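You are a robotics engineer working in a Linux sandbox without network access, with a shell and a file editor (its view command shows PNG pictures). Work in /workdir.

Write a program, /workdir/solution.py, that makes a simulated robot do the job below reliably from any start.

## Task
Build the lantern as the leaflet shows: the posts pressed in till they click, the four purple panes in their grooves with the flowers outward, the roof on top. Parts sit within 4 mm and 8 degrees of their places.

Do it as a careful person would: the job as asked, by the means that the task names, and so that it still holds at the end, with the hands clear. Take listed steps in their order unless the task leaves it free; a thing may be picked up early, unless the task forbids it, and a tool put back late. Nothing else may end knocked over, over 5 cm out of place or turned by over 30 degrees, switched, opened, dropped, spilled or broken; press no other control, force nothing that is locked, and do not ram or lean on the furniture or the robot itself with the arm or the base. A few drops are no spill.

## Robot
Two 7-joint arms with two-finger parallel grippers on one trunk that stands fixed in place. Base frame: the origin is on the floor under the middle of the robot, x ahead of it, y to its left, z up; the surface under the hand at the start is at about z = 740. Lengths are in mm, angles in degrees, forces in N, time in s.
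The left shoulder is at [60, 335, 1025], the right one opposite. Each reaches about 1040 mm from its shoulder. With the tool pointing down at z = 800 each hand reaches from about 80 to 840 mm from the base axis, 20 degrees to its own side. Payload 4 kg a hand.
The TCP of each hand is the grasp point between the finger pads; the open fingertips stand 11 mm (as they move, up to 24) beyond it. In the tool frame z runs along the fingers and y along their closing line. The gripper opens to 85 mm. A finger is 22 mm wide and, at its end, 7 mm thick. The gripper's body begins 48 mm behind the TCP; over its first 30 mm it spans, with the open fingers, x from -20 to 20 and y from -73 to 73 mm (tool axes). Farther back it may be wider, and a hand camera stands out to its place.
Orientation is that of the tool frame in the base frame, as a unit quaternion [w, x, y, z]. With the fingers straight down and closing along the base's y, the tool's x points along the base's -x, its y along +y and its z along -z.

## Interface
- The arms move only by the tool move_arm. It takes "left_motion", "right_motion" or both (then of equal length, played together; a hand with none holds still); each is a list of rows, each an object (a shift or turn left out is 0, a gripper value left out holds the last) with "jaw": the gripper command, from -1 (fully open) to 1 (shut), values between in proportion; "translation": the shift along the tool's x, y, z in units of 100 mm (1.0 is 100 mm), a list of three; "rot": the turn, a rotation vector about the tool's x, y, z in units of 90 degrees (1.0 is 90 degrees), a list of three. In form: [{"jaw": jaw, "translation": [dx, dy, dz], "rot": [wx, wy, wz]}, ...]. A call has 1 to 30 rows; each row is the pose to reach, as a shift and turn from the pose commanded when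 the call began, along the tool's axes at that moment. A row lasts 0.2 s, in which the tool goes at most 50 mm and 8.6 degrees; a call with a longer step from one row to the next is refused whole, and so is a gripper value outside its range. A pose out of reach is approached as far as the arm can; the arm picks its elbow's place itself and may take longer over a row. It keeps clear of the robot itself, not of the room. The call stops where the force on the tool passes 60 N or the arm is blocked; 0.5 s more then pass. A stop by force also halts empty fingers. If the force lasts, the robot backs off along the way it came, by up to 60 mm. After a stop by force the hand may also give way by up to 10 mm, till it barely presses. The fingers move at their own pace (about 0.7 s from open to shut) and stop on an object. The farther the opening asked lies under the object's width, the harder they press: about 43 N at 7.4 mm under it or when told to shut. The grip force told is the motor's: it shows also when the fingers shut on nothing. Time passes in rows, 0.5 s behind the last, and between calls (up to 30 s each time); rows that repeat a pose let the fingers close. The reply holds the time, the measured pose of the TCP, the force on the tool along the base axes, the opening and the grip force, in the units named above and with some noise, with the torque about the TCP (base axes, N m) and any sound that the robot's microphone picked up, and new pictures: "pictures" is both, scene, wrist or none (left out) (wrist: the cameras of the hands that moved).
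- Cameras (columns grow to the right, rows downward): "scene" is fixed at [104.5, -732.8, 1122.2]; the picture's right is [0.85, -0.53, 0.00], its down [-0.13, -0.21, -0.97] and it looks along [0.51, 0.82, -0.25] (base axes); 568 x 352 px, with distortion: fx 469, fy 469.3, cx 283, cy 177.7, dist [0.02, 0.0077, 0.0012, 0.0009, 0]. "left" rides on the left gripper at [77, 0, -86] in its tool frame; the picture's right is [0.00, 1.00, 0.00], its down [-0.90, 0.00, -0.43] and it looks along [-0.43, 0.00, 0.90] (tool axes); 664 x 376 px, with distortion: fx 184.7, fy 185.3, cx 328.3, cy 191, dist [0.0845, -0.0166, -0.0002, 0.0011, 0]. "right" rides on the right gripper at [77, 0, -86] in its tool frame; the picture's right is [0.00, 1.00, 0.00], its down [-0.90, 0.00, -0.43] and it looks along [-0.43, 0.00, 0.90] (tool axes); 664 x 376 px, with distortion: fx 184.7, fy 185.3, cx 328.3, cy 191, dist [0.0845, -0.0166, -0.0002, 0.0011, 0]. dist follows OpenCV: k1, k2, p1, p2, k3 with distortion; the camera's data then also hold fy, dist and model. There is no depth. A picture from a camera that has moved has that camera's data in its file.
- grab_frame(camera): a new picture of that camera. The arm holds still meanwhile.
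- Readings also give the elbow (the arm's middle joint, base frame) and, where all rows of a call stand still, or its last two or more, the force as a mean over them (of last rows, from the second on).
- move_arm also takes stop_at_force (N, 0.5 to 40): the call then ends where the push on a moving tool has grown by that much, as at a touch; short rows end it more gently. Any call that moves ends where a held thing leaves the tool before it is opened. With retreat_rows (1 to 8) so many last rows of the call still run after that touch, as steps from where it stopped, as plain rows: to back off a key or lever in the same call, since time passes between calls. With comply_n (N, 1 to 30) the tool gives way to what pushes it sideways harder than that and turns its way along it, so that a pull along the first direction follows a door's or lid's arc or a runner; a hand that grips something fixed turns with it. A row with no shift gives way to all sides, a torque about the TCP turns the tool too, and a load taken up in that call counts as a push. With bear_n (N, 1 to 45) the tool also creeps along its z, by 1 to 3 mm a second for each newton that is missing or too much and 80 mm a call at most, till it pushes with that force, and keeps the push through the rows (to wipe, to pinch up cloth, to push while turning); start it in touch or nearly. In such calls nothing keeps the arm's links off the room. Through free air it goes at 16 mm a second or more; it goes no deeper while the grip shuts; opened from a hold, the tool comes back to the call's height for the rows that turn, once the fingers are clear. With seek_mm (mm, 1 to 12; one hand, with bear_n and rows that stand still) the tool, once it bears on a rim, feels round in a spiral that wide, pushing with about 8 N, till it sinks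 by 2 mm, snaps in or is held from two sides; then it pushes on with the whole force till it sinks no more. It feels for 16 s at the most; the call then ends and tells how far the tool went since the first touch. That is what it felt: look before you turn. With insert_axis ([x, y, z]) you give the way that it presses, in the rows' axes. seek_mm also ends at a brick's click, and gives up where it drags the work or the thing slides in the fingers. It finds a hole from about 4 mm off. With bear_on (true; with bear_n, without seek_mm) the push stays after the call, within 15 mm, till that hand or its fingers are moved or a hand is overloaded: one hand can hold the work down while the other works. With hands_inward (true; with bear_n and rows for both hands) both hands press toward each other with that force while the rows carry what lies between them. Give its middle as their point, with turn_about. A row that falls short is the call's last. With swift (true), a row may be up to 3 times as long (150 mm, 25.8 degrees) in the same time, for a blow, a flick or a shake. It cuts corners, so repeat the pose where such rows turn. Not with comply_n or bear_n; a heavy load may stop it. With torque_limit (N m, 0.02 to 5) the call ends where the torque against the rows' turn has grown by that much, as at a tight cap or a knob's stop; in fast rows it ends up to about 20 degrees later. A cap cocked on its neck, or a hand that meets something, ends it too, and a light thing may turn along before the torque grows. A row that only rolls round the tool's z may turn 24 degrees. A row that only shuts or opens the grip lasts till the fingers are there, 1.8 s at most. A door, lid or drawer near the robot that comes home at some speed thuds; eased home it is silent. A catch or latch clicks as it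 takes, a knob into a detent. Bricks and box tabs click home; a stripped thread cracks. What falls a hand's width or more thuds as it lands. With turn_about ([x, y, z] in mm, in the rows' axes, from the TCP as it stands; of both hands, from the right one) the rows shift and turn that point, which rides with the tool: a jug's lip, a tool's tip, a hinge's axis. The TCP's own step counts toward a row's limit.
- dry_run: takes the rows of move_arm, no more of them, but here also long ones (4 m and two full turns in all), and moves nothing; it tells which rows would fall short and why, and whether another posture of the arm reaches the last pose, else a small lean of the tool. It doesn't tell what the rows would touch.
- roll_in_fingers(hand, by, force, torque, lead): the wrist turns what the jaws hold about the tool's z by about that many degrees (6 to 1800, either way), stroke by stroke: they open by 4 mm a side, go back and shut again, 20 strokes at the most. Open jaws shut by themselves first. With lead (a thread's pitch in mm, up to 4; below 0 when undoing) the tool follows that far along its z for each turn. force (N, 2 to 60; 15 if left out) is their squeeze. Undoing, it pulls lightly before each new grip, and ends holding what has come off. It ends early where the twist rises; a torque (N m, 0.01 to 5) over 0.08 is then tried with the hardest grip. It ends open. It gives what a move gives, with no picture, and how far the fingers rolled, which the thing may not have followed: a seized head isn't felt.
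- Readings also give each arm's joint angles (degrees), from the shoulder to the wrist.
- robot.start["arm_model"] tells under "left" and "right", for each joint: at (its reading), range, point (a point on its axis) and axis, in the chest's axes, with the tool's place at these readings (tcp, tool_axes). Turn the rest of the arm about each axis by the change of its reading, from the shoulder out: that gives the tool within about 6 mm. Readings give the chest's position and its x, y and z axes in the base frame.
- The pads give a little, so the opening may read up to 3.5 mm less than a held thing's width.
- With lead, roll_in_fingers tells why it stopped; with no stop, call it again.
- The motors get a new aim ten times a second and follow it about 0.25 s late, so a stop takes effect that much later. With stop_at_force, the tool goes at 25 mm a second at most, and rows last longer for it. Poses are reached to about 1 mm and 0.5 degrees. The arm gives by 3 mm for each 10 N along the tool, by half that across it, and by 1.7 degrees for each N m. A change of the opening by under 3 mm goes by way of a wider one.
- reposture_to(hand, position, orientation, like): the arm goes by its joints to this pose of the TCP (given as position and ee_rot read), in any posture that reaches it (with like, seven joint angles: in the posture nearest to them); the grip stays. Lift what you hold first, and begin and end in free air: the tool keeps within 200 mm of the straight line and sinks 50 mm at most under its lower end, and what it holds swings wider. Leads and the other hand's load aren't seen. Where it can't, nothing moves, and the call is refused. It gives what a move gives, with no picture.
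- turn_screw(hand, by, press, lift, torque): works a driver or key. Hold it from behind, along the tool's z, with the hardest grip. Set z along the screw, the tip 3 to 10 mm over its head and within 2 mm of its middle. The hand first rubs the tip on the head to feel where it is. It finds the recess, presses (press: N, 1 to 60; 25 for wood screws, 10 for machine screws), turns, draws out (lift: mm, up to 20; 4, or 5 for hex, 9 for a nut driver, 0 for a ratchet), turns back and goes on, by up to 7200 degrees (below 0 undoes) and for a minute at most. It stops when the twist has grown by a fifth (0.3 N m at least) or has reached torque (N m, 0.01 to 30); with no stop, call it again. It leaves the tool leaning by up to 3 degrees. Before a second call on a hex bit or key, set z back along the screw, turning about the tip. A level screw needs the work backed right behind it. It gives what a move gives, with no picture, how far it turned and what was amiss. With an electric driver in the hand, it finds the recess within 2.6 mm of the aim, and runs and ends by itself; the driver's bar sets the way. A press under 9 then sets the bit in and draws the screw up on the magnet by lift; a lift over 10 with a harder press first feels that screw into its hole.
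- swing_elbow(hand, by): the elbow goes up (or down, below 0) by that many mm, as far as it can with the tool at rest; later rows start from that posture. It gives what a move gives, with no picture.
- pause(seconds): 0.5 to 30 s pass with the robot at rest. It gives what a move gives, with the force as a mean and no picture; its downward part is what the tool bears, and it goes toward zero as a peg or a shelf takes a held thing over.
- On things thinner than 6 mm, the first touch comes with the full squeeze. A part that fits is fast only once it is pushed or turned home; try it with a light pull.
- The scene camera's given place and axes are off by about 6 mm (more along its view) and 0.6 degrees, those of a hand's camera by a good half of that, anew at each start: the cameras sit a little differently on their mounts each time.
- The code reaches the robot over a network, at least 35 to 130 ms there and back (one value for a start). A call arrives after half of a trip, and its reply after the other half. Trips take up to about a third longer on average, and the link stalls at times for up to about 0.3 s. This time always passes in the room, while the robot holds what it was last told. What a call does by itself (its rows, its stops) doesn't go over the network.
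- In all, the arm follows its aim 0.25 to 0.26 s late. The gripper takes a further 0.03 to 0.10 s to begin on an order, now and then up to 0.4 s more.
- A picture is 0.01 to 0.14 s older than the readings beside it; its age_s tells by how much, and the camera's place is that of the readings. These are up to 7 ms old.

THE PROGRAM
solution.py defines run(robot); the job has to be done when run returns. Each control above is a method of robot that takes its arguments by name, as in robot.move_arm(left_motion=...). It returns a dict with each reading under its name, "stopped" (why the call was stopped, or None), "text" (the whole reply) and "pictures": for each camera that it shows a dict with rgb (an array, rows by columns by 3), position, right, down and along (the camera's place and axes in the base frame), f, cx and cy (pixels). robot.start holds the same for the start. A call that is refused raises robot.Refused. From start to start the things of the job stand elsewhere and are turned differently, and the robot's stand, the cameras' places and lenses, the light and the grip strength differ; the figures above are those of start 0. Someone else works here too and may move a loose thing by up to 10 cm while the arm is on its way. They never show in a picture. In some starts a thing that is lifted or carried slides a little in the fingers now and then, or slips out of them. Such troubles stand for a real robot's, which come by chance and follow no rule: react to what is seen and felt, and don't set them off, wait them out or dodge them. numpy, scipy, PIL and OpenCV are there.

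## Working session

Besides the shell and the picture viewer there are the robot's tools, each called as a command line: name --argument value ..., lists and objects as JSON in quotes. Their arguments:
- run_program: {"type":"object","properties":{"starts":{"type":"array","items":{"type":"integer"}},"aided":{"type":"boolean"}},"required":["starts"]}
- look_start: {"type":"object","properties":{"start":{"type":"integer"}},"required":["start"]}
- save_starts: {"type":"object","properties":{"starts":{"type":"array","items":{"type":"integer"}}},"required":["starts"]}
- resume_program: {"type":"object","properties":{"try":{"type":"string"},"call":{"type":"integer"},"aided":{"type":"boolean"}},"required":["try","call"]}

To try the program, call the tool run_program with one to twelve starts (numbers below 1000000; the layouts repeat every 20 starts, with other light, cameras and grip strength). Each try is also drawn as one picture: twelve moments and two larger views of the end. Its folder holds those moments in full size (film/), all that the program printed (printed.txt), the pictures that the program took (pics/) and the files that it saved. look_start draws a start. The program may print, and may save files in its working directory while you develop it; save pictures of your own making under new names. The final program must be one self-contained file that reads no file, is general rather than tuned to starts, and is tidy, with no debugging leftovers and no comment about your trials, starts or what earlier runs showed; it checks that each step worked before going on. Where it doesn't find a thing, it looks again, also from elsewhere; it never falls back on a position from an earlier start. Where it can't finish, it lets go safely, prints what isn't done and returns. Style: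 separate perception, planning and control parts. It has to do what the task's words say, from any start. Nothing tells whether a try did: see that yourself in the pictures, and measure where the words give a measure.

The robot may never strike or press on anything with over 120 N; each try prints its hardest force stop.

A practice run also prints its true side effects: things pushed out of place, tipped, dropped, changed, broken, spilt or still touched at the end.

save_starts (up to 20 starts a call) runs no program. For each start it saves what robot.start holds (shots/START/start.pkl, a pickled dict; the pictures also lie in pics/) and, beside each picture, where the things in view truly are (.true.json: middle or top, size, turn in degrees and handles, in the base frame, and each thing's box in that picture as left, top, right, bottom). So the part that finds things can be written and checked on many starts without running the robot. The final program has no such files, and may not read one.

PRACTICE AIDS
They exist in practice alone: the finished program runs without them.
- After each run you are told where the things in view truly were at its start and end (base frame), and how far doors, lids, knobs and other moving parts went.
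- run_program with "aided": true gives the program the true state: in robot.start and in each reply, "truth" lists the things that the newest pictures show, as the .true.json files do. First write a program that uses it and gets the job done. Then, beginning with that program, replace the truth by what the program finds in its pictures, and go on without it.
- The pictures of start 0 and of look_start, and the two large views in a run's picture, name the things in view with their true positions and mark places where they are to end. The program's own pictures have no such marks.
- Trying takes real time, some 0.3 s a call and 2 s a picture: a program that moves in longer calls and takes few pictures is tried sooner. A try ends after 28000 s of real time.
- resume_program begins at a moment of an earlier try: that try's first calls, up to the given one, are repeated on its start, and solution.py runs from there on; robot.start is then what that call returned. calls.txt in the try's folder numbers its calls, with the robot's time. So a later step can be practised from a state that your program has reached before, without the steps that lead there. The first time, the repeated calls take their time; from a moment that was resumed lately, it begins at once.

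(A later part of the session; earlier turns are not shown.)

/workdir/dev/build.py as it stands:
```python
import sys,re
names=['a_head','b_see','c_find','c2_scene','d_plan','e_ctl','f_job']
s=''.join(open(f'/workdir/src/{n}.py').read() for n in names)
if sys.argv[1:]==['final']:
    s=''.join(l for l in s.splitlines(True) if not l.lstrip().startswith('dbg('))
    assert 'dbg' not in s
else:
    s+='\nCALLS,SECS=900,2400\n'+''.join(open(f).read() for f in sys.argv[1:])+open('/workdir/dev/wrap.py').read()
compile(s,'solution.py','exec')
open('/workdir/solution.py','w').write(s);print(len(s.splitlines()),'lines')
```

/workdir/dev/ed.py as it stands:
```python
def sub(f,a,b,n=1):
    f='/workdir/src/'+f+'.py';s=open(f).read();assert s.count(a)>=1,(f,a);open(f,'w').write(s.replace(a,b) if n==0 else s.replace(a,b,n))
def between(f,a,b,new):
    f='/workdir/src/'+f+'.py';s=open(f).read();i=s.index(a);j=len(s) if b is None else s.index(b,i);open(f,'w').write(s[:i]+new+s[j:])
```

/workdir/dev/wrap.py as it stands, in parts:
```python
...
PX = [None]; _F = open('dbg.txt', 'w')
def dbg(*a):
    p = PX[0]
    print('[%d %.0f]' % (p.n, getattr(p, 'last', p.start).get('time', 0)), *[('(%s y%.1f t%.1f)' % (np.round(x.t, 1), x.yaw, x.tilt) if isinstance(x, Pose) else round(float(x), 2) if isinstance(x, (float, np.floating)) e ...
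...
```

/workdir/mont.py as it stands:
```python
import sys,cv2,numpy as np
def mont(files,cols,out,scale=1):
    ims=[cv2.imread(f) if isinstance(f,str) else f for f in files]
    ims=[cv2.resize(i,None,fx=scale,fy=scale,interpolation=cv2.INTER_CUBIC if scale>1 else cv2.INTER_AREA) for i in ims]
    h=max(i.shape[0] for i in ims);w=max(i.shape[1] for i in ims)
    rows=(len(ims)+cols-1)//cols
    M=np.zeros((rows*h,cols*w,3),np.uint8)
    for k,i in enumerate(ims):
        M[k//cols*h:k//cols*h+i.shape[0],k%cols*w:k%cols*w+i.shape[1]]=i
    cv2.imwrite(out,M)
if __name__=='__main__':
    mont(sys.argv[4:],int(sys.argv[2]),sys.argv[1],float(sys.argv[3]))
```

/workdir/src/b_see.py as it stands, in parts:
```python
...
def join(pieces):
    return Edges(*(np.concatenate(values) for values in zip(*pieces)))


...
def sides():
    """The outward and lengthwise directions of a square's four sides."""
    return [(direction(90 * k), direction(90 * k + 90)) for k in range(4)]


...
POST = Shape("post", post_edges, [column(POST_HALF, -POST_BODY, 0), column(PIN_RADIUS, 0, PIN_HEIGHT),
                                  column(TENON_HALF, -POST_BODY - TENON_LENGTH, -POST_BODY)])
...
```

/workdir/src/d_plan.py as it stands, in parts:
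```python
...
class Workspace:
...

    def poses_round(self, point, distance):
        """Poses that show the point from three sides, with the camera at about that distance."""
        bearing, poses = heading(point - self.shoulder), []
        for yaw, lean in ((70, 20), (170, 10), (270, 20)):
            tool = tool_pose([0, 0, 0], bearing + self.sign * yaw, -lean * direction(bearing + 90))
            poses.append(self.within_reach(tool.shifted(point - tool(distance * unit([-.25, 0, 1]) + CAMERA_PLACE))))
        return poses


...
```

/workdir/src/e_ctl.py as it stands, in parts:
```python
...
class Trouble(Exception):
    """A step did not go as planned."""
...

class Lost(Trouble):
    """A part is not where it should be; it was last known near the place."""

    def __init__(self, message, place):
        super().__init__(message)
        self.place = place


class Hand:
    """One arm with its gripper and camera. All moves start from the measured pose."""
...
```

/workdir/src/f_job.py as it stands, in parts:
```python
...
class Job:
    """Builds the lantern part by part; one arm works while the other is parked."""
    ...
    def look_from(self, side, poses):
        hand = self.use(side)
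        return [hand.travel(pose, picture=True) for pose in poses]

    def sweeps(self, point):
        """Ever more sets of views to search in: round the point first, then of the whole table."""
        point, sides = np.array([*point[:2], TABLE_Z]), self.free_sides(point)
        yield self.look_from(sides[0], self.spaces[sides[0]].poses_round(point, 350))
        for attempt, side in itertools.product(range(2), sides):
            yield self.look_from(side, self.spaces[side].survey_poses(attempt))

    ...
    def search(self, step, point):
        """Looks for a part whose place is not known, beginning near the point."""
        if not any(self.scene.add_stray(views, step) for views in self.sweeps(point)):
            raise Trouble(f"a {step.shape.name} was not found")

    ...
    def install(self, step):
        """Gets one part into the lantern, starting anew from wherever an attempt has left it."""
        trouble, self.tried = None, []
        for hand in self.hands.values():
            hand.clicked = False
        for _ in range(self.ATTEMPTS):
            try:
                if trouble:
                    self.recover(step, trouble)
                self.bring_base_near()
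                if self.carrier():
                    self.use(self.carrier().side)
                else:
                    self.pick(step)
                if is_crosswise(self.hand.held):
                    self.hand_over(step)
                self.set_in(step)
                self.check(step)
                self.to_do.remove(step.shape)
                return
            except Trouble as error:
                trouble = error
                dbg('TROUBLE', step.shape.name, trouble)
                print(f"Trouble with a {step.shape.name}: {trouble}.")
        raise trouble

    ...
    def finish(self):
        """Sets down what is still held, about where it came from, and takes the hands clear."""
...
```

```bash
cd /workdir; cut -c1-200 runs/029_*/dbg.txt
```

```text
[0 350] case 018_start0:135
[3 364]   track ([541.6  12.8 758. ] y41.4 t0.0) 0.86 1554
[3 364] stray pane ([448.7 -80.8 750.2] y-85.8 t82.8)
[3 364] margin 19.0
[6 379]   confirm pane ([448.5 -80.8 750.3] y-44.4 t80.5) 1.0 0.0
[9 388]   confirm pane ([448.5 -80.8 750.2] y133.8 t80.7) 0.98 0.0
[16 399] grip ([422.7 -59.  770.7] y44.8 t145.5) [-0.12  0.08 -2.05] 52.4 [-0.21 -0.24  1.71]
[17 401] offer ([434.6  34.3 998.7] y0.0 t135.0) ([ 425.4  -34.3 1041.3] y-18.4 t135.0)
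[20 415]   offered [ 0.36  0.26 -1.  ] [ 0.29 -1.06  0.21] [0.27 0.97 0.97 0.97 0.96] 0.0
[21 418]   offered [ 0.23  0.17 -0.26] [ 0.24 -0.18  0.13] [0.23 0.97 0.97 0.97 0.96] 0.0
[25 425] grip ([ 426.9  -35.6 1042.5] y-19.5 t134.8) [-0.1   0.62 -0.61] 1.3 [-0.85 -1.3   0.23]
[29 435]   track ([541.1  12.3 758. ] y41.4 t0.0) 0.9 533
[30 439]   track ([541.1  12.  758. ] y41.4 t0.0) 0.9 512
[33 450]   >> stopped in row 12 (right hand): TOUCH
[33 450]  felt True [ 0.95  1.3  -0.11] [ 0.  -0.8  0.5]
[36 454]   track ([542.2  12.9 758. ] y41.4 t0.0) 0.91 410
[36 454]   inspect pane ([ 2.6 -0.6 -0. ] y-0.7 t0.8) 0.86 90
[37 460] calls 37 wall 101 cpu 5
```

View /workdir/runs/029_start0/film.png

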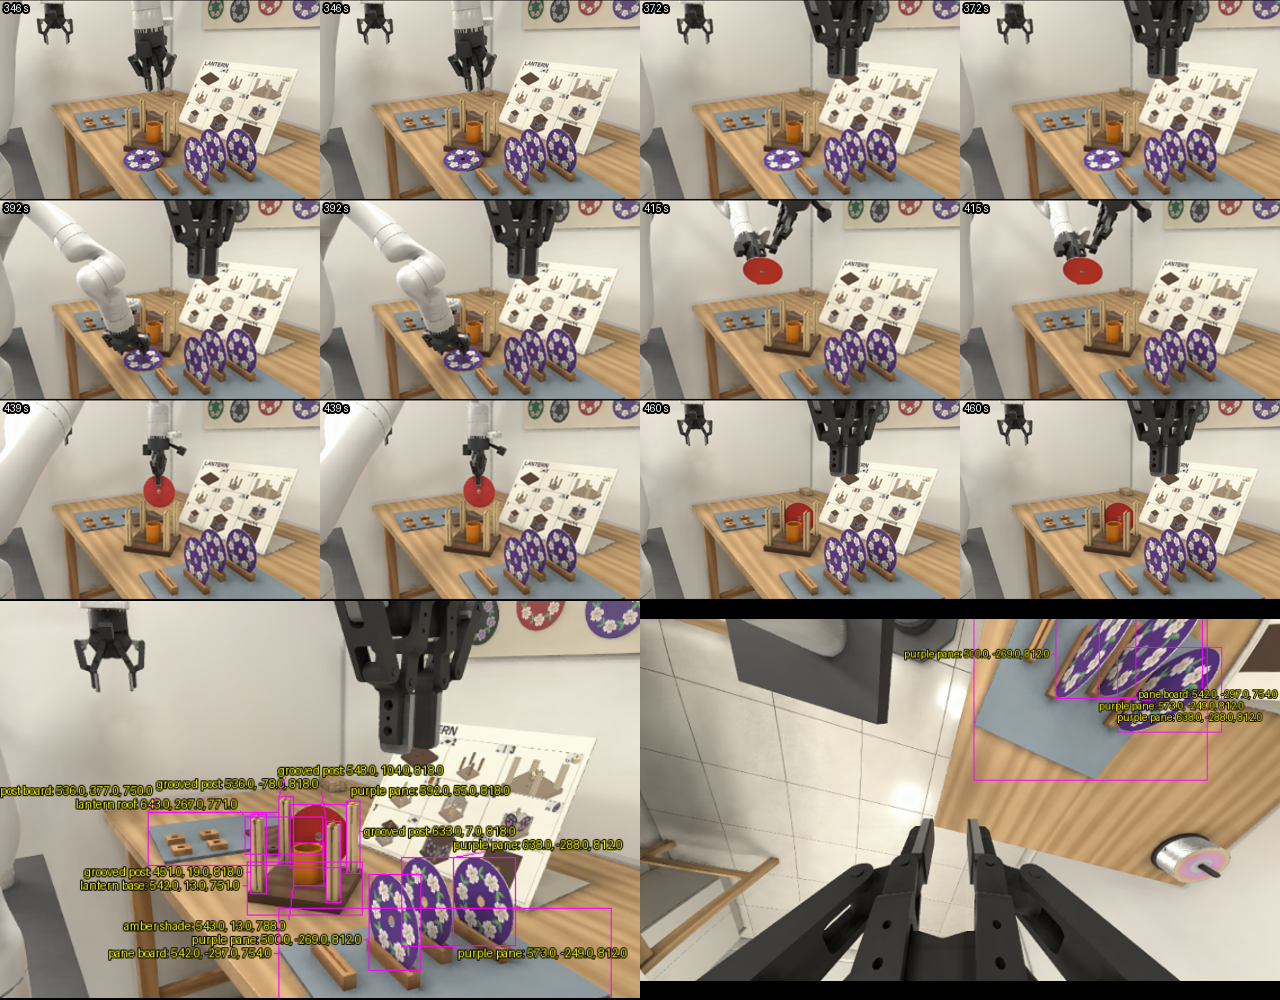

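```bash
cd /workdir/dev; cat > e8.py <<'EOF'
from ed import *
sub('e_ctl','''class Lost(Trouble):''','''class Missing(Trouble):
    """A search of the whole table was in vain."""


class Lost(Trouble):''')
sub('f_job','''raise Trouble(f"a {step.shape.name} was not found")''','''raise Missing(f"a {step.shape.name} was not found")''')
sub('f_job','''            except Trouble as error:
                trouble = error
''','''            except Trouble as error:
                if isinstance(error, Missing) and isinstance(trouble, Missing):
                    raise
                trouble = error
''')
sub('f_job','''        yield self.look_from(sides[0], self.spaces[sides[0]].poses_round(point, 350))
''','''        for distance, start in ((350, 70), (270, 20)):
            yield self.look_from(sides[0], self.spaces[sides[0]].poses_round(point, distance, start))
''')
sub('d_plan','def poses_round(self, point, distance):','def poses_round(self, point, distance, first_yaw=70):')
sub('d_plan','((70, 20), (170, 10), (270, 20))','((first_yaw, 20), (first_yaw + 100, 10), (first_yaw + 200, 20))')
EOF
python3 e8.py; cat > inj.py <<'EOF'

SEED=0;KINDS=('post','small','pane','roof')
_INJ={'t':None,'arm':False}
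_take=Hand.take;_hcall=Hand._call;_install=Job.install
def _t(self,part,grip):
    _take(self,part,grip)
    if self.held and _INJ['arm']: _INJ.update(arm=False,t=self.reply['time']+_INJ['rng'].uniform(3,9))
def _c(self,control,**kw):
    rows=kw.get(self.side+'_motion')
    if rows and self.held and _INJ['t']:
        n=max(0,int((_INJ['t']-self.reply['time'])/.2))
        if n<len(rows)+4:
            n=min(n,len(rows)-1);rows=[dict(r) for r in rows[:n+2]];rows+=[dict(rows[-1])]*2
            for r in rows[n:]: r['jaw']=1-2*self.jaws.opening/85
            _INJ['t']=None;kw[self.side+'_motion']=rows[:30];_hcall(self,control,**kw);dbg('INJECT',self.held.shape.name,self.pose);return
    _hcall(self,control,**kw)
def _i(self,step):
    if 'rng' not in _INJ:
        r=_INJ['rng']=np.random.default_rng(int(PX[0].start['left_position'][0]*10)+SEED*1000);_INJ['k']=0
        _INJ['at']=[k for k,name in ((r.integers(0,4),'post'),(r.integers(4,6),'small'),(r.integers(6,10),'pane'),(10,'roof')) if name in KINDS]
    _INJ['arm']=_INJ['k'] in _INJ['at'];_INJ['k']+=1;_INJ['t']=None
    try: _install(self,step);dbg('DONE',step.shape.name)
    except Trouble as t:
        dbg('FAILED',step.shape.name,t);print('FAILED',t)
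        if step.shape is POST: raise
        self.finish()
Hand.take=_t;Hand._call=_c;Job.install=_i
EOF
cat > sumr.py <<'EOF'
import sys,glob,re
for run in sorted(glob.glob('/workdir/runs/'+sys.argv[1]),key=lambda r:int(r.split('start')[1])):
    L=open(run+'/dbg.txt').read().splitlines();out=[];on=False
    for l in L:
        n=l[1:].split()[0];b=l.split('] ',1)[1].strip()
        if b.startswith('INJECT'): out.append(f'\n  {n} '+re.sub(r' y.*','',b));on=True
        elif b.startswith('TROUBLE'):
            if not(on and out[-1].startswith('\n')): out.append(('' if on else '\n  ')+f'{n} !'+b.split(' ',2)[2].replace('the ',''))
            on=True
        elif b.startswith('stray') and 'None' not in b: out.append(f'{n} '+re.sub(r' y\S+','',b.split(' ',2)[2]))
        elif b.startswith('offer '): out.append('offer')
        elif on and b.startswith(('DONE','FAILED')): out.append(f'{n} '+b.split()[0]);on=False
    print(run.split('/')[-1],L[-1].split('] ')[1],re.sub(r' +',' ',' | '.join(out)))
EOF
python3 build.py inj.py
```

```text
2054 lines
```

run_program --starts '[200,201,202,203,204,205,206,207]' --aided true

```text
start 200: the program ran to its end; ended at 720 s after 252 calls; force stops 0; side effects: none; picture: runs/030_start200/film.png
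truly, at the start (base frame, mm): lantern base middle [542.0, 14.0, 751.0], turned -49.0 degrees; battery candle middle [382.0, 110.0, 760.0], turned -68.0 degrees; amber shade middle [611.0, 491.0, 778.0], turned 146.0 degrees; purple pane middle [434.0, -230.0, 812.0], turned -98.0 degrees; purple pane middle [500.0, -269.0, 812.0], turned -98.0 degrees; purple pane middle [573.0, -248.0, 812.0], turned -98.0 degrees; purple pane middle [638.0, -287.0, 812.0], turned -98.0 degrees; lantern roof middle [643.0, 267.0, 771.0], turned -5.0 degrees; grooved post middle [414.0, 372.0, 821.0], turned -97.0 degrees; grooved post middle [405.0, 297.0, 821.0], turned -97.0 degrees; grooved post middle [488.0, 363.0, 821.0], turned -97.0 degrees; grooved post middle [480.0, 288.0, 821.0], turned -97.0 degrees; pane board middle [542.0, -297.0, 754.0], turned -98.0 degrees; post board middle [536.0, 377.0, 750.0], turned -97.0 degrees
truly, at the end (base frame, mm): lantern base middle [542.0, 15.0, 751.0], turned -48.0 degrees; amber shade middle [542.0, 14.0, 788.0], turned 97.0 degrees; purple pane middle [650.0, 109.0, 741.0], turned -132.0 degrees; purple pane middle [500.0, -269.0, 812.0], turned -98.0 degrees; purple pane middle [573.0, -248.0, 812.0], turned -98.0 degrees; purple pane middle [638.0, -287.0, 812.0], turned -98.0 degrees; lantern roof middle [643.0, 267.0, 771.0], turned -5.0 degrees; grooved post middle [537.0, -76.0, 818.0], turned -49.0 degrees; grooved post middle [633.0, 10.0, 818.0], turned -138.0 degrees; grooved post middle [451.0, 20.0, 818.0], turned -138.0 degrees; grooved post middle [547.0, 106.0, 818.0], turned -138.0 degrees; post board middle [536.0, 377.0, 750.0], turned -97.0 degrees; pane board middle [542.0, -297.0, 754.0], turned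 -98.0 degrees
Trouble with a post: the post left the fingers.
Trouble with a candle: the candle left the fingers.
Trouble with a pane: the pane left the fingers.
Trouble with a pane: the fingers missed the pane.
Trouble with a pane: the pane left the fingers.
Trouble with a pane: the fingers missed the pane.
Trouble with a pane: the fingers missed the pane.
Trouble with a pane: the fingers missed the pane.
FAILED the fingers missed the pane
Stopped: the left hand touched something.
Not done; not yet in the lantern: pane, pane, pane, pane, roof.

start 201: the program ran to its end; ended at 747 s after 256 calls; force stops 0; side effects: none; picture: runs/030_start201/film.png
truly, at the start (base frame, mm): lantern base middle [364.0, 18.0, 751.0], turned -66.0 degrees; battery candle middle [365.0, 437.0, 768.0], turned -61.0 degrees; amber shade middle [461.0, 449.0, 778.0], turned 25.0 degrees; purple pane middle [328.0, -217.0, 812.0], turned -98.0 degrees; purple pane middle [393.0, -257.0, 812.0], turned -98.0 degrees; purple pane middle [467.0, -237.0, 812.0], turned -98.0 degrees; purple pane middle [531.0, -277.0, 812.0], turned -98.0 degrees; lantern roof middle [532.0, 261.0, 771.0], turned -100.0 degrees; grooved post middle [339.0, 360.0, 821.0], turned -95.0 degrees; grooved post middle [333.0, 286.0, 821.0], turned -95.0 degrees; grooved post middle [414.0, 354.0, 821.0], turned -95.0 degrees; grooved post middle [408.0, 279.0, 821.0], turned -95.0 degrees; post board middle [460.0, 370.0, 750.0], turned -95.0 degrees; pane board middle [435.0, -286.0, 754.0], turned -98.0 degrees; lantern leaflet middle [795.0, 24.0, 873.0], turned -77.0 degrees
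truly, at the end (base frame, mm): lantern base middle [364.0, 18.0, 751.0], turned -66.0 degrees; purple pane middle [423.0, 43.0, 818.0], turned 114.0 degrees; purple pane middle [389.0, -41.0, 818.0], turned 24.0 degrees; purple pane middle [339.0, 78.0, 818.0], turned -156.0 degrees; purple pane middle [305.0, -7.0, 818.0], turned -67.0 degrees; lantern roof middle [364.0, 18.0, 905.0], turned -156.0 degrees; grooved post middle [330.0, -67.0, 818.0], turned -156.0 degrees; grooved post middle [449.0, -15.0, 818.0], turned -157.0 degrees; grooved post middle [279.0, 51.0, 818.0], turned -156.0 degrees; grooved post middle [397.0, 103.0, 818.0], turned -157.0 degrees; post board middle [460.0, 370.0, 750.0], turned -95.0 degrees; pane board middle [434.0, -286.0, 754.0], turned -98.0 degrees
Trouble with a post: the post left the fingers.
Trouble with a candle: the candle left the fingers.
Trouble with a pane: the pane left the fingers.
Trouble with a roof: the roof left the fingers.
The lantern is built.

start 202: the program ran to its end; ended at 1232 s after 399 calls; force stops 0; side effects: lantern pane1 on the floor; picture: runs/030_start202/film.png
truly, at the start (base frame, mm): lantern base middle [603.0, -23.0, 751.0], turned 33.0 degrees; battery candle middle [650.0, 141.0, 760.0], turned -113.0 degrees; amber shade middle [670.0, 242.0, 778.0], turned -21.0 degrees; purple pane middle [475.0, -331.0, 812.0], turned -83.0 degrees; purple pane middle [548.0, -352.0, 812.0], turned -83.0 degrees; purple pane middle [614.0, -314.0, 812.0], turned -83.0 degrees; purple pane middle [687.0, -336.0, 812.0], turned -83.0 degrees; lantern roof middle [715.0, 408.0, 771.0], turned -85.0 degrees; grooved post middle [484.0, 313.0, 821.0], turned -94.0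 degrees; grooved post middle [479.0, 238.0, 821.0], turned -94.0 degrees; grooved post middle [559.0, 309.0, 821.0], turned -94.0 degrees; grooved post middle [554.0, 234.0, 821.0], turned -94.0 degrees; post board middle [605.0, 326.0, 750.0], turned -94.0 degrees; pane board middle [596.0, -369.0, 754.0], turned -83.0 degrees
truly, at the end (base frame, mm): lantern base middle [554.0, -3.0, 751.0], turned 35.0 degrees; amber shade middle [554.0, -2.0, 788.0], turned -62.0 degrees; purple pane middle [606.0, 35.0, 818.0], turned 124.0 degrees; purple pane middle [149.0, -322.0, 1.0], turned 59.0 degrees; purple pane middle [590.0, -56.0, 818.0], turned 35.0 degrees; purple pane middle [518.0, 50.0, 818.0], turned -145.0 degrees; lantern roof middle [555.0, -3.0, 905.0], turned 35.0 degrees; grooved post middle [538.0, -93.0, 818.0], turned -145.0 degrees; grooved post middle [644.0, -19.0, 818.0], turned -145.0 degrees; grooved post middle [464.0, 13.0, 818.0], turned -145.0 degrees; grooved post middle [570.0, 87.0, 818.0], turned 35.0 degrees; pane board middle [596.0, -369.0, 754.0], turned -83.0 degrees
Trouble with a post: the post left the fingers.
Trouble with a candle: the candle left the fingers.
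Trouble with a pane: the pane left the fingers.
Trouble with a pane: the pane left the fingers.
Trouble with a pane: the pane left the fingers.
Trouble with a pane: the fingers missed the pane.
Trouble with a pane: the pane left the fingers.
Trouble with a pane: a pane was not found.
FAILED a pane was not found
Trouble with a roof: the left arm refused a move: it found no way there; nothing moved.
Trouble with a roof: the roof left the fingers.
Trouble with a roof: the roof left the fingers.
Not done; not yet in the lantern: pane.

start 203: the program ran to its end; ended at 737 s after 267 calls; force stops 0; side effects: none; picture: runs/030_start203/film.png
truly, at the start (base frame, mm): lantern base middle [581.0, 117.0, 751.0], turned 48.0 degrees; battery candle middle [488.0, 280.0, 760.0], turned 29.0 degrees; amber shade middle [526.0, 673.0, 770.0], turned -167.0 degrees; purple pane middle [507.0, -129.0, 812.0], turned -100.0 degrees; purple pane middle [571.0, -171.0, 812.0], turned -100.0 degrees; purple pane middle [645.0, -154.0, 812.0], turned -100.0 degrees; purple pane middle [709.0, -197.0, 812.0], turned -100.0 degrees; lantern roof middle [734.0, 497.0, 771.0], turned 152.0 degrees; grooved post middle [470.0, 440.0, 821.0], turned -90.0 degrees; grooved post middle [470.0, 365.0, 821.0], turned -90.0 degrees; grooved post middle [545.0, 440.0, 821.0], turned -90.0 degrees; grooved post middle [545.0, 365.0, 821.0], turned -90.0 degrees; pane board middle [612.0, -202.0, 754.0], turned -100.0 degrees; post board middle [590.0, 460.0, 750.0], turned -90.0 degrees
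truly, at the end (base frame, mm): lantern base middle [513.0, 80.0, 751.0], turned 45.0 degrees; purple pane middle [558.0, 33.0, 818.0], turned 45.0 degrees; purple pane middle [559.0, 124.0, 818.0], turned 135.0 degrees; purple pane middle [466.0, 34.0, 818.0], turned -45.0 degrees; purple pane middle [468.0, 126.0, 818.0], turned -135.0 degrees; lantern roof middle [513.0, 79.0, 905.0], turned 135.0 degrees; grooved post middle [513.0, -12.0, 818.0], turned -135.0 degrees; grooved post middle [604.0, 79.0, 818.0], turned -135.0 degrees; grooved post middle [513.0, 171.0, 818.0], turned -135.0 degrees; grooved post middle [421.0, 80.0, 818.0], turned -135.0 degrees; post board middle [590.0, 460.0, 750.0], turned -90.0 degrees
Trouble with a post: the post left the fingers.
Trouble with a candle: the candle left the fingers.
Trouble with a candle: the right hand touched something.
Trouble with a candle: the right hand touched something.
Trouble with a candle: the right hand touched something.
Trouble with a candle: the right hand touched something.
Trouble with a candle: the right hand touched something.
FAILED the right hand touched something
Trouble with a pane: the pane left the fingers.
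Trouble with a roof: the roof left the fingers.
Not done; not yet in the lantern: candle.

start 204: the program ran to its end; ended at 1004 s after 330 calls; force stops 0; side effects: none; picture: runs/030_start204/film.png
truly, at the start (base frame, mm): lantern base middle [515.0, -31.0, 751.0], turned -101.0 degrees; battery candle middle [545.0, 453.0, 760.0], turned 22.0 degrees; amber shade middle [625.0, 123.0, 778.0], turned 49.0 degrees; purple pane middle [496.0, -255.0, 812.0], turned -105.0 degrees; purple pane middle [556.0, -302.0, 812.0], turned -105.0 degrees; purple pane middle [632.0, -290.0, 812.0], turned -105.0 degrees; purple pane middle [692.0, -337.0, 812.0], turned -105.0 degrees; lantern roof middle [707.0, 312.0, 771.0], turned 179.0 degrees; grooved post middle [467.0, 228.0, 821.0], turned -93.0 degrees; grooved post middle [463.0, 153.0, 821.0], turned -93.0 degrees; grooved post middle [541.0, 224.0, 821.0], turned -93.0 degrees; grooved post middle [537.0, 149.0, 821.0], turned -93.0 degrees; pane board middle [595.0, -335.0, 754.0], turned -105.0 degrees; post board middle [588.0, 241.0, 750.0], turned -93.0 degrees
truly, at the end (base frame, mm): lantern base middle [510.0, -36.0, 751.0], turned -101.0 degrees; amber shade middle [509.0, -37.0, 788.0], turned 98.0 degrees; purple pane middle [574.0, -48.0, 818.0], turned 77.0 degrees; purple pane middle [524.0, 27.0, 818.0], turned 169.0 degrees; purple pane middle [496.0, -100.0, 818.0], turned -11.0 degrees; lantern roof middle [511.0, -36.0, 905.0], turned 169.0 degrees; grooved post middle [586.0, 14.0, 818.0], turned -101.0 degrees; grooved post middle [561.0, -112.0, 818.0], turned -101.0 degrees; grooved post middle [434.0, -87.0, 818.0], turned -101.0 degrees
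Trouble with a post: the post left the fingers.
Trouble with a candle: the candle left the fingers.
Trouble with a candle: the candle is not where it was.
Trouble with a candle: the candle is not where it was.
Trouble with a candle: the candle is not where it was.
Trouble with a candle: the left hand touched something.
Trouble with a candle: the candle is not where it was.
FAILED the candle is not where it was
Trouble with a pane: the pane left the fingers.
Trouble with a pane: the pane left the fingers.
Trouble with a roof: the roof left the fingers.
Not done; not yet in the lantern: candle.

start 205: the program ran to its end; ended at 1130 s after 393 calls; force stops 0; side effects: lantern roof on the floor; picture: runs/030_start205/film.png
truly, at the start (base frame, mm): lantern base middle [518.0, -72.0, 751.0], turned 25.0 degrees; battery candle middle [681.0, 411.0, 768.0], turned -70.0 degrees; amber shade middle [448.0, 367.0, 778.0], turned 136.0 degrees; purple pane middle [486.0, -325.0, 812.0], turned -85.0 degrees; purple pane middle [558.0, -348.0, 812.0], turned -85.0 degrees; purple pane middle [625.0, -312.0, 812.0], turned -85.0 degrees; purple pane middle [698.0, -336.0, 812.0], turned -85.0 degrees; lantern roof middle [665.0, 290.0, 771.0], turned -90.0 degrees; grooved post middle [470.0, 290.0, 821.0], turned -90.0 degrees; grooved post middle [470.0, 215.0, 821.0], turned -90.0 degrees; grooved post middle [545.0, 290.0, 821.0], turned -90.0 degrees; grooved post middle [545.0, 215.0, 821.0], turned -90.0 degrees; post board middle [590.0, 310.0, 750.0], turned -90.0 degrees; pane board middle [606.0, -367.0, 754.0], turned -85.0 degrees; lantern leaflet middle [921.0, 13.0, 873.0], turned -95.0 degrees
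truly, at the end (base frame, mm): lantern base middle [527.0, -123.0, 751.0], turned 57.0 degrees; amber shade middle [528.0, -123.0, 788.0], turned 99.0 degrees; purple pane middle [564.0, -70.0, 818.0], turned 146.0 degrees; purple pane middle [580.0, -159.0, 818.0], turned 57.0 degrees; purple pane middle [474.0, -87.0, 818.0], turned -124.0 degrees; purple pane middle [492.0, -177.0, 818.0], turned -34.0 degrees; lantern roof middle [279.0, -9.0, 24.0], turned -56.0 degrees; grooved post middle [545.0, -213.0, 818.0], turned -33.0 degrees; grooved post middle [617.0, -105.0, 818.0], turned -124.0 degrees; grooved post middle [438.0, -141.0, 818.0], turned -123.0 degrees; grooved post middle [509.0, -34.0, 818.0], turned -123.0 degrees; pane board middle [606.0, -367.0, 754.0], turned -85.0 degrees
Trouble with a post: the post left the fingers.
Trouble with a shade: the shade left the fingers.
Trouble with a pane: the pane left the fingers.
Trouble with a pane: the pane does not go in.
Trouble with a pane: the pane does not go in.
Trouble with a roof: the roof left the fingers.
Trouble with a roof: a roof was not found.
FAILED a roof was not found
Not done; not yet in the lantern: roof.

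start 206: the program ran to its end; ended at 986 s after 314 calls; force stops 0; side effects: none; picture: runs/030_start206/film.png
truly, at the start (base frame, mm): lantern base middle [425.0, 6.0, 751.0], turned -145.0 degrees; battery candle middle [462.0, 487.0, 768.0], turned -98.0 degrees; amber shade middle [373.0, 555.0, 770.0], turned -67.0 degrees; purple pane middle [352.0, -231.0, 812.0], turned -91.0 degrees; purple pane middle [422.0, -263.0, 812.0], turned -91.0 degrees; purple pane middle [492.0, -234.0, 812.0], turned -91.0 degrees; purple pane middle [562.0, -265.0, 812.0], turned -91.0 degrees; lantern roof middle [525.0, 239.0, 771.0], turned -66.0 degrees; grooved post middle [314.0, 338.0, 821.0], turned -90.0 degrees; grooved post middle [314.0, 263.0, 821.0], turned -90.0 degrees; grooved post middle [389.0, 338.0, 821.0], turned -90.0 degrees; grooved post middle [389.0, 263.0, 821.0], turned -90.0 degrees; pane board middle [467.0, -286.0, 754.0], turned -91.0 degrees; post board middle [434.0, 358.0, 750.0], turned -90.0 degrees
truly, at the end (base frame, mm): lantern base middle [424.0, 5.0, 751.0], turned -145.0 degrees; purple pane middle [477.0, 41.0, 818.0], turned 125.0 degrees; purple pane middle [461.0, -47.0, 818.0], turned 35.0 degrees; purple pane middle [387.0, 58.0, 818.0], turned -145.0 degrees; purple pane middle [370.0, -32.0, 818.0], turned -55.0 degrees; lantern roof middle [423.0, 4.0, 905.0], turned -145.0 degrees; grooved post middle [408.0, -85.0, 818.0], turned -145.0 degrees; grooved post middle [513.0, -11.0, 818.0], turned -145.0 degrees; grooved post middle [334.0, 20.0, 818.0], turned -144.0 degrees; grooved post middle [439.0, 95.0, 818.0], turned -145.0 degrees; post board middle [434.0, 358.0, 750.0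], turned -90.0 degrees; pane board middle [469.0, -286.0, 754.0], turned -91.0 degrees
Trouble with a post: the post left the fingers.
Trouble with a candle: the candle left the fingers.
Trouble with a candle: the candle is not where it was.
Trouble with a candle: the candle is not where it was.
Trouble with a candle: the candle is not where it was.
Trouble with a candle: the candle is not where it was.
Trouble with a candle: the candle is not where it was.
FAILED the candle is not where it was
Trouble with a shade: the shade is not where it was.
Trouble with a pane: the pane left the fingers.
Trouble with a roof: the roof left the fingers.
Not done; not yet in the lantern: candle.

start 207: the program ran to its end; ended at 1239 s after 386 calls; force stops 0; side effects: lantern pane3 on the floor; lantern roof on the floor; picture: runs/030_start207/film.png
truly, at the start (base frame, mm): lantern base middle [471.0, 69.0, 751.0], turned 162.0 degrees; battery candle middle [479.0, 530.0, 760.0], turned -148.0 degrees; amber shade middle [533.0, 213.0, 775.0], turned -161.0 degrees; purple pane middle [414.0, -180.0, 812.0], turned -89.0 degrees; purple pane middle [484.0, -208.0, 812.0], turned -89.0 degrees; purple pane middle [554.0, -177.0, 812.0], turned -89.0 degrees; purple pane middle [624.0, -205.0, 812.0], turned -89.0 degrees; lantern roof middle [630.0, 411.0, 771.0], turned 69.0 degrees; grooved post middle [370.0, 340.0, 821.0], turned -90.0 degrees; grooved post middle [370.0, 265.0, 821.0], turned -90.0 degrees; grooved post middle [445.0, 340.0, 821.0], turned -90.0 degrees; grooved post middle [445.0, 265.0, 821.0], turned -90.0 degrees; post board middle [490.0, 360.0, 750.0], turned -90.0 degrees; pane board middle [530.0, -230.0,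 754.0], turned -89.0 degrees
truly, at the end (base frame, mm): lantern base middle [470.0, 69.0, 751.0], turned 162.0 degrees; battery candle middle [471.0, 69.0, 778.0], turned 94.0 degrees; amber shade middle [470.0, 70.0, 788.0], turned 106.0 degrees; purple pane middle [531.0, 48.0, 818.0], turned 72.0 degrees; purple pane middle [491.0, 130.0, 818.0], turned 162.0 degrees; purple pane middle [451.0, 7.0, 818.0], turned -18.0 degrees; purple pane middle [244.0, 9.0, 46.0], turned -72.0 degrees; lantern roof middle [268.0, 127.0, 54.0], turned 69.0 degrees; grooved post middle [512.0, -13.0, 818.0], turned -18.0 degrees; grooved post middle [552.0, 110.0, 818.0], turned -108.0 degrees; grooved post middle [429.0, 150.0, 818.0], turned -108.0 degrees; grooved post middle [389.0, 27.0, 818.0], turned -107.0 degrees; post board middle [490.0, 360.0, 750.0], turned -90.0 degrees
Trouble with a post: the post left the fingers.
Trouble with a candle: the candle left the fingers.
Trouble with a pane: the pane left the fingers.
Trouble with a pane: a pane was not found.
FAILED a pane was not found
Trouble with a roof: the roof left the fingers.
Trouble with a roof: the left arm fell short of its goal.
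Trouble with a roof: a roof was not found.
FAILED a roof was not found
Not done; not yet in the lantern: pane, roof.
```

```bash
cd /workdir/dev; python3 sumr.py '030_*'
```

```text
030_start200 calls 252 wall 723 cpu 70 
 45 INJECT post ([ 532.3 -76. 1039. ] | 52 ([661.4 -33.2 749.2] t90.3) | offer | 77 DONE | 
 118 INJECT candle ([540.2 16.1 870. ] | 123 ([541.8 16.5 757.4] t1.3) | 141 DONE | 
 170 INJECT pane ([588.8 56.1 988.7] | 181 ([657.6 109.5 740.4] t89.4) | 191 !fingers missed pane | 196 ([655.1 110.1 740.5] t89.7) | 205 !pane left fingers | 210 ([655.8 110. 740.7] t89.1) | 221 !fingers missed pane | 226 ([653.4 108.2 740.3] t90.5) | 234 !fingers missed pane | 239 ([651.3 109.5 740.3] t89.8) | 250 !fingers missed pane | 250 FAILED
030_start201 calls 256 wall 784 cpu 81 
 30 INJECT post ([ 448.5 -15.5 1041.2] | 37 ([574.2 48.1 749.4] t96.9) | offer | 62 DONE | 
 114 INJECT candle ([364.7 16.9 918.1] | 119 ([360.2 15.8 757.3] t6.8) | 134 DONE | 
 185 INJECT pane ([ 336.3 75.6 1024.3] | 192 ([338.1 76.6 817.1] t0.6) | 210 DONE | 
 237 INJECT roof ([363.2 18.3 948.7] | 242 ([363.2 18. 882.8] t0.1) | 255 DONE
030_start202 calls 399 wall 1089 cpu 79 
 66 INJECT post ([575.8 82.8 935.6] | 71 ([462.6 9.6 768.2] t89.8) | offer | 96 DONE | 
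 117 INJECT candle ([556.2 -8.1 921.5] | 124 ([555.4 -6.4 758.6] t1.6) | 141 DONE | 
 177 INJECT pane ([ 551.5 -327.7 1023.5] | 182 ([ 481.3 -353. 768.8] t90.6) | 198 DONE | 
 220 !pane left fingers | 227 ([ 481.8 -353. 767.9] t87.9) | 241 !pane left fingers | 248 ([ 481.9 -355.3 768. ] t90.4) | 257 !fingers missed pane | 264 ([ 481.5 -355. 768.1] t91.5) | offer | 278 !pane left fingers | 319 !a pane was not found | 357 FAILED | 
 359 !left arm refused a move: it found no way there; nothing moved | 373 ([714.7 408.2 749.4] t0.1) | 
 379 INJECT roof ([718.6 408.8 816.5] | 384 ([714.5 408.2 749.5] t0.1) | 398 DONE
030_start203 calls 267 wall 761 cpu 60 
 66 INJECT post ([ 505.3 165.8 1041.1] | 71 ([499.2 144.7 893.4] t0.1) | 86 DONE | 
 106 INJECT candle ([512. 75.3 949. ] | 111 ([509.4 85.8 787.2] t133.9) | 116 !right hand touched something | 120 !right hand touched something | 124 !right hand touched something | 128 !right hand touched something | 132 !right hand touched something | 132 FAILED | 
 203 INJECT pane ([462.9 116.3 977.8] | 210 ([462.9 115.8 816.9] t0.7) | 230 DONE | 
 241 INJECT roof ([512.8 79. 958.9] | 246 ([512.2 79.9 883. ] t0.2) | 266 DONE
030_start204 calls 330 wall 978 cpu 135 
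 80 INJECT post ([461.9 42.3 984.3] | 85 ([463.4 42.7 881.9] t0.1) | 95 DONE | 
 102 INJECT candle ([524.3 156.7 951.7] | 111 ([ 891.2 -281.5 747.4] t68.5) | 114 !candle is not where it was | 127 ([510.3 -34. 761. ] t0.6) | 132 !candle is not where it was | 147 ([505.7 -36.9 757.8] t1.2) | 150 !candle is not where it was | 164 ([509.1 -39.9 755.2] t0.5) | 170 !left hand touched something | 174 !candle is not where it was | 174 FAILED | 
 200 INJECT pane ([ 557.9 -91.2 1022. ] | 205 ([535.6 68.5 755.5] t84.0) | 218 !pane left fingers | 223 ([534.2 66. 755.2] t82.4) | offer | 251 DONE | 
 306 INJECT roof ([511. -36.9 951.6] | 313 ([509.8 -36.4 882.9] t0.1) | 329 DONE
030_start205 calls 393 wall 1104 cpu 76 
 44 INJECT post ([ 476.4 30.4 1039.8] | 49 ([380.3 -45.6 749.9] t89.8) | offer | 76 DONE | 
 135 INJECT shade ([521.1 -71.7 971.2] | 142 ([518.4 -73.3 757.1] t0.5) | 159 DONE | 
 212 INJECT pane ([ 461.2 -101.3 967.7] | 217 ([ 461.2 -100.7 815.6] t1.2) | 252 !pane does not go in | 284 !pane does not go in | 302 DONE | 
 311 INJECT roof ([344.4 -1. 968.3] | 392 FAILED
030_start206 calls 314 wall 1044 cpu 153 
 65 INJECT post ([440.1 97.1 940.9] | 70 ([440.4 96. 883.6] t0.3) | 80 DONE | 
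 104 INJECT candle ([422.8 5. 951.6] | 118 ([420.9 8.8 758.9] t0.4) | 119 !candle is not where it was | 132 ([420.6 8.9 758.5] t0.5) | 133 !candle is not where it was | 139 ([ 871. -603. 758.8] t88.7) | 142 !candle is not where it was | 162 ([420.8 9. 758.8] t0.6) | 163 !candle is not where it was | 176 ([420.8 9.1 758.5] t0.5) | 179 !candle is not where it was | 179 FAILED | 
 184 !shade is not where it was | 188 ([464.6 563.7 739.5] t0.2) | 203 DONE | 
 227 INJECT pane ([ 424.4 -246.6 1025.4] | 233 ([ 427.1 -267.9 808.3] t2.7) | 250 DONE | 
 293 INJECT roof ([423.8 5.5 973.9] | 298 ([423.9 4.4 882.8] t0.1) | 313 DONE
030_start207 calls 386 wall 1195 cpu 92 
 31 INJECT post ([ 511.1 -12.7 1019.6] | 38 ([ 469.9 -143.4 758.3] t94.3) | offer | 64 DONE | 
 117 INJECT candle ([471.7 66.9 950.1] | 122 ([348.7 137.2 739.2] t1.0) | 135 DONE | 
 206 INJECT pane ([ 448.7 28.2 1020.5] | 287 FAILED | 
 296 INJECT roof ([260.1 136.6 970.2] | 385 FAILED
```

```bash
cd /workdir/dev; cat > seg.sh <<'EOF'
awk -v a=$2 -v b=$3 '{n=substr($1,2)+0} n>=a&&n<=b' /workdir/runs/$1/dbg.txt | grep -v "margin" | sed 's/  */ /g; s/stopped in row//' | cut -c1-${4:-150}
EOF
sh seg.sh 030_start202 199 280; echo; sh seg.sh 030_start204 200 240;echo; sh seg.sh 030_start205 212 302 | grep -v ">>"; cat pics.py
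```

```text
[199 601] confirm pane ([ 686.9 -336.6 812.7] y96.9 t0.1) 0.98 0.0
[203 609] grip ([ 687.5 -336.1 858. ] y96.9 t179.6) [ 0.43 0.63 -0.33] 1.0 [0.02 0.03 0.16]
[205 614] track ([553.8 -3.2 758. ] y35.1 t0.0) 0.86 410
[206 618] track ([553.7 -3.5 758. ] y35.0 t0.0) 0.9 391
[208 627] >>  11 (right hand): TOUCH
[208 627] felt True [-0.23 -0.25 0.77] [-0.5 0.2 -0.4]
[211 632] track ([553.3 -3. 758. ] y35.1 t0.0) 0.87 314
[211 632] inspect pane ([ 1.2 0.2 -1.5] y0.0 t0.1) 0.97 87
[211 632] DONE pane
[214 643] confirm pane ([ 481.2 -353.1 769.1] y117.4 t89.3) 0.96 0.0
[216 650] confirm pane ([ 481.2 -353.1 769.2] y102.7 t89.3) 0.89 0.0
[218 657] >>  14 (left hand): TOUCH
[219 658] >>  3 (left hand): the held thing left the tool
[219 658] grip ([ 448.9 -348.4 791.7] y-99.0 t154.5) [ 0.78 -0.92 -3.3 ] 51.3 [0.92 0.24 2.19]
[220 660] TROUBLE pane the pane left the fingers
[227 680] track ([553.6 -2.3 758. ] y35.0 t0.0) 0.95 339
[227 680] stray pane ([ 481.8 -353. 767.9] y-105.8 t87.9)
[231 695] confirm pane ([ 481.7 -352.9 768.4] y-103.9 t88.0) 0.99 0.0
[233 702] confirm pane ([ 481.6 -352.7 768.3] y-108.8 t88.4) 0.97 0.0
[239 712] >>  13 (left hand): TOUCH
[240 714] grip ([ 487.7 -321.1 791.7] y-9.6 t153.1) [ 1.64 1.56 -4.23] 50.6 [-0.54 -0.24 2.41]
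[241 715] >>  4 (left hand): the held thing left the tool
[241 715] TROUBLE pane the pane left the fingers
[248 735] track ([553.3 -2.5 758. ] y35.0 t0.0) 0.94 459
[248 735] stray pane ([ 481.9 -355.3 768. ] y147.2 t90.4)
[252 751] confirm pane ([ 481.9 -355.3 768.3] y-111.3 t88.2) 0.98 0.0
[254 760] confirm pane ([ 482. -355.3 768.7] y-105.0 t88.7) 0.95 0.0
[257 767] grip ([ 513.6 -359.6 792. ] y-95.8 t154.6) [ 1.62 1.33 -3.4 ] 48.7 [-1.18 0.78 4.17]
[257 767] TROUBLE pane the fingers missed the pane
[264 789] track ([553.6 -2.1 758. ] y35.0 t0.0) 0.94 374
[264 789] stray pane ([ 481.5 -355. 768.1] y85.4 t91.5)
[268 804] confirm pane ([ 481.5 -355. 768.4] y-102.0 t88.5) 0.96 0.0
[270 812] confirm pane ([ 481.5 -355.1 768.4] y-90.2 t88.8) 0.96 0.0
[275 821] >>  12 (left hand): TOUCH
[276 822] grip ([ 450. -365.8 790.7] y-72.7 t153.9) [ 1.04 -0.92 -4.03] 52.0 [ 0.85 -0.06 2.01]
[277 824] offer ([ 417.5 33.4 1002.6] y-161.9 t128.8) ([ 442.5 -33.4 1037.4] y14.5 t128.8)
[278 829] >> heard: thud  19 (left hand): the held thing left the tool
[278 829] TROUBLE pane the pane left the fingers
[279 830] >> heard: thud 

[200 665] INJECT pane ([ 557.9 -91.2 1022. ] y-64.4 t179.9)
[200 665] TROUBLE pane the pane left the fingers
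[205 682] track ([509.9 -36.5 758. ] y78.8 t0.0) 0.87 1862
[205 682] stray pane ([535.6 68.5 755.5] y168.8 t84.0)
[208 694] confirm pane ([535.7 68.6 755.4] y171.3 t84.2) 0.96 0.0
[210 702] confirm pane ([535.7 68.6 755.8] y169.7 t84.1) 0.93 0.0
[216 712] >>  13 (left hand): TOUCH
[217 713] grip ([561.2 94.5 774. ] y-40.3 t151.1) [ 1.3 -0.8 -2.17] 52.6 [0.03 0.37 2.17]
[218 714] >>  4 (left hand): the held thing left the tool
[218 714] TROUBLE pane the pane left the fingers
[223 729] track ([509.7 -36.5 758. ] y78.8 t0.0) 0.82 1676
[223 729] stray pane ([534.2 66. 755.2] y167.6 t82.4)
[224 734] confirm pane ([534.3 66.1 755.5] y177.4 t82.3) 1.0 0.0
[226 745] confirm pane ([534.5 66.2 755.5] y174.4 t83.1) 0.89 0.0
[229 752] >>  13 (left hand): TOUCH
[230 753] grip ([512.6 93.6 773.7] y-141.7 t149.7) [-0.14 -0.4 -2.64] 52.3 [ 0.71 -0.06 2.1 ]
[231 755] offer ([ 418.1 32.9 1001.8] y-161.8 t128.9) ([ 441.9 -32.9 1038.2] y14.2 t128.9)
[234 764] offered [-0.06 1.01 0.76] [ 0.41 -1.17 0.26] [0.99 1. 1. 0.99 0.99] 0.0
[235 768] offered [0.99 0.07 0.62] [ 0.23 -2.05 0.27] [1. 1. 0.99 0.97 0.96] 0.0
[238 773] grip ([ 440.9 -32.7 1038.3] y16.3 t128.0) [-0.32 -0.15 0.28] 1.2 [-0.02 0.05 0.2 ]

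[212 611] INJECT pane ([ 461.2 -101.3 967.7] y114.9 t180.0)
[212 611] TROUBLE pane the pane left the fingers
[217 623] track ([519.4 -72.7 758. ] y24.8 t0.0) 0.83 1237
[217 623] inspect pane ([-1.1 -0.2 -2.4] y0.1 t1.2) 0.77 239
[217 623] stray pane ([ 461.2 -100.7 815.6] y114.8 t1.2)
[218 630] confirm pane ([459. -91.5 815.6] y119.8 t0.5) 0.62 0.0
[222 638] grip ([459.7 -91.6 860.2] y119.5 t179.7) [-0.4 0.59 0.38] 1.5 [-0.28 -0.64 -0.26]
[224 642] track ([521.6 -70. 758. ] y28.5 t0.0) 0.89 359
[225 646] track ([521.3 -69. 758. ] y29.0 t0.0) 0.89 320
[227 648] felt True [ 0.19 0.18 88.89] [ 0.7 0.3 -0.4]
[229 651] track ([521. -72.3 758. ] y30.6 t0.0) 0.88 345
[230 654] track ([521.2 -72. 758. ] y30.5 t0.0) 0.88 327
[231 656] felt True [ 0.31 -0.31 95.69] [ 0.1 -0.3 -0.2]
[233 658] track ([520.8 -73.7 758. ] y31.3 t0.0) 0.88 351
[234 662] track ([520.7 -73.7 758. ] y31.3 t0.0) 0.89 327
[236 666] felt True [ 0.05 1.08 73.19] [-0.3 0.5 -1.6]
[238 669] track ([520.3 -78. 758. ] y33.4 t0.0) 0.9 343
[239 672] track ([520.7 -77.4 758. ] y33.4 t0.0) 0.89 334
[241 676] felt True [-0.13 0.45 74.88] [-0.5 1.6 -0.9]
[243 679] track ([519.8 -84.1 758. ] y36.6 t0.0) 0.89 296
[244 683] track ([520.1 -84.1 758. ] y36.5 t0.0) 0.88 329
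[246 686] felt True [-0.64 0.51 74.89] [-0.5 1. -0.7]
[248 689] track ([520.8 -88.6 758. ] y39.1 t0.0) 0.91 338
[249 693] track ([520.9 -88.9 758. ] y39.1 t0.0) 0.9 324
[251 696] felt True [-0.45 0.6 74.99] [-1. 0.5 0. ]
[252 698] TROUBLE pane the pane does not go in
[254 701] track ([521.2 -93.8 758. ] y41.6 t0.0) 0.92 309
[255 704] track ([521. -93.6 758. ] y41.6 t0.0) 0.9 336
[256 706] felt True [ 0.9 0.01 95.89] [ 0.4 -0.4 -0.6]
[258 708] track ([521.3 -95.2 758. ] y42.3 t0.0) 0.87 334
[259 712] track ([521.5 -94.9 758. ] y42.2 t0.0) 0.94 327
[262 716] felt True [-0.46 0.45 95.59] [-0.2 -1.3 0.7]
[264 718] track ([521.4 -95.9 758. ] y42.6 t0.0) 0.89 343
[265 722] track ([521.2 -95.8 758. ] y42.6 t0.0) 0.9 326
[268 726] felt True [-0.06 0.6 74.29] [-0.5 1.2 -0.9]
[270 729] track ([ 521.9 -100.1 758. ] y44.7 t0.0) 0.89 341
[271 733] track ([521.9 -99.7 758. ] y44.7 t0.0) 0.89 332
[273 736] felt True [ 0.46 -0.94 78.09] [ 0.2 -0.4 -0.9]
[275 739] track ([ 522.4 -106.5 758. ] y48.0 t0.0) 0.87 299
[276 743] track ([ 522.8 -106.2 758. ] y47.9 t0.0) 0.9 322
[278 746] felt True [ 0.12 -0.4 95.79] [-0.8 0. -0.3]
[280 748] track ([ 523.3 -107.7 758. ] y48.6 t0.0) 0.91 334
[281 752] track ([ 523.6 -107.5 758. ] y48.6 t0.0) 0.92 323
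[283 755] felt True [-0.31 -0.08 78.69] [ 0.5 0.2 -3. ]
[284 757] TROUBLE pane the pane does not go in
[286 759] track ([ 524. -112.5 758. ] y50.8 t0.0) 0.88 324
[287 763] track ([ 523.9 -112.3 758. ] y50.8 t0.0) 0.92 325
[289 766] felt True [ 0.03 -0.79 79.49] [-0.3 -0.5 -0.8]
[291 769] track ([ 525.5 -117.7 758. ] y53.5 t0.0) 0.89 314
[292 773] track ([ 525.5 -117.6 758. ] y53.5 t0.0) 0.89 325
[294 776] felt True [-0.91 0.24 78.89] [-1. 0.3 -0.7]
[296 779] track ([ 526.7 -121.8 758. ] y55.8 t0.0) 0.89 308
[297 783] track ([ 526.8 -121.8 758. ] y55.8 t0.0) 0.89 337
[299 790] felt True [-1.17 -0.25 11.19] [ 0.1 -0.6 0.5]
[302 795] track ([ 527.8 -122.6 758. ] y56.5 t0.0) 0.89 397
[302 795] inspect pane ([-0.6 0.4 -0.9] y-0.4 t0.0) 0.93 83
[302 795] DONE pane
import pickle,sys,cv2,numpy as np
sys.path.insert(0,'/workdir')
from mont import mont
# usage: run out cols scale idx...   (idx may be a:b)
log=pickle.load(open(sys.argv[1]+'/log.pkl','rb'))
ims=[]
idx=[]
for a in sys.argv[5:]:
    idx+=list(range(*map(int,a.split(':')))) if ':' in a else [int(a)]
for i in idx:
    o=log[i][2]
    if isinstance(o,dict):
      for c,p in (o.get('pictures') or {}).items():
        im=cv2.imdecode(p['rgb'],1)[...,::-1].copy()
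        cv2.putText(im,f'{i}{c[0]}',(4,16),0,.55,(0,0,255),2);ims.append(im)
mont(ims,int(sys.argv[3]),sys.argv[2],float(sys.argv[4]))
```

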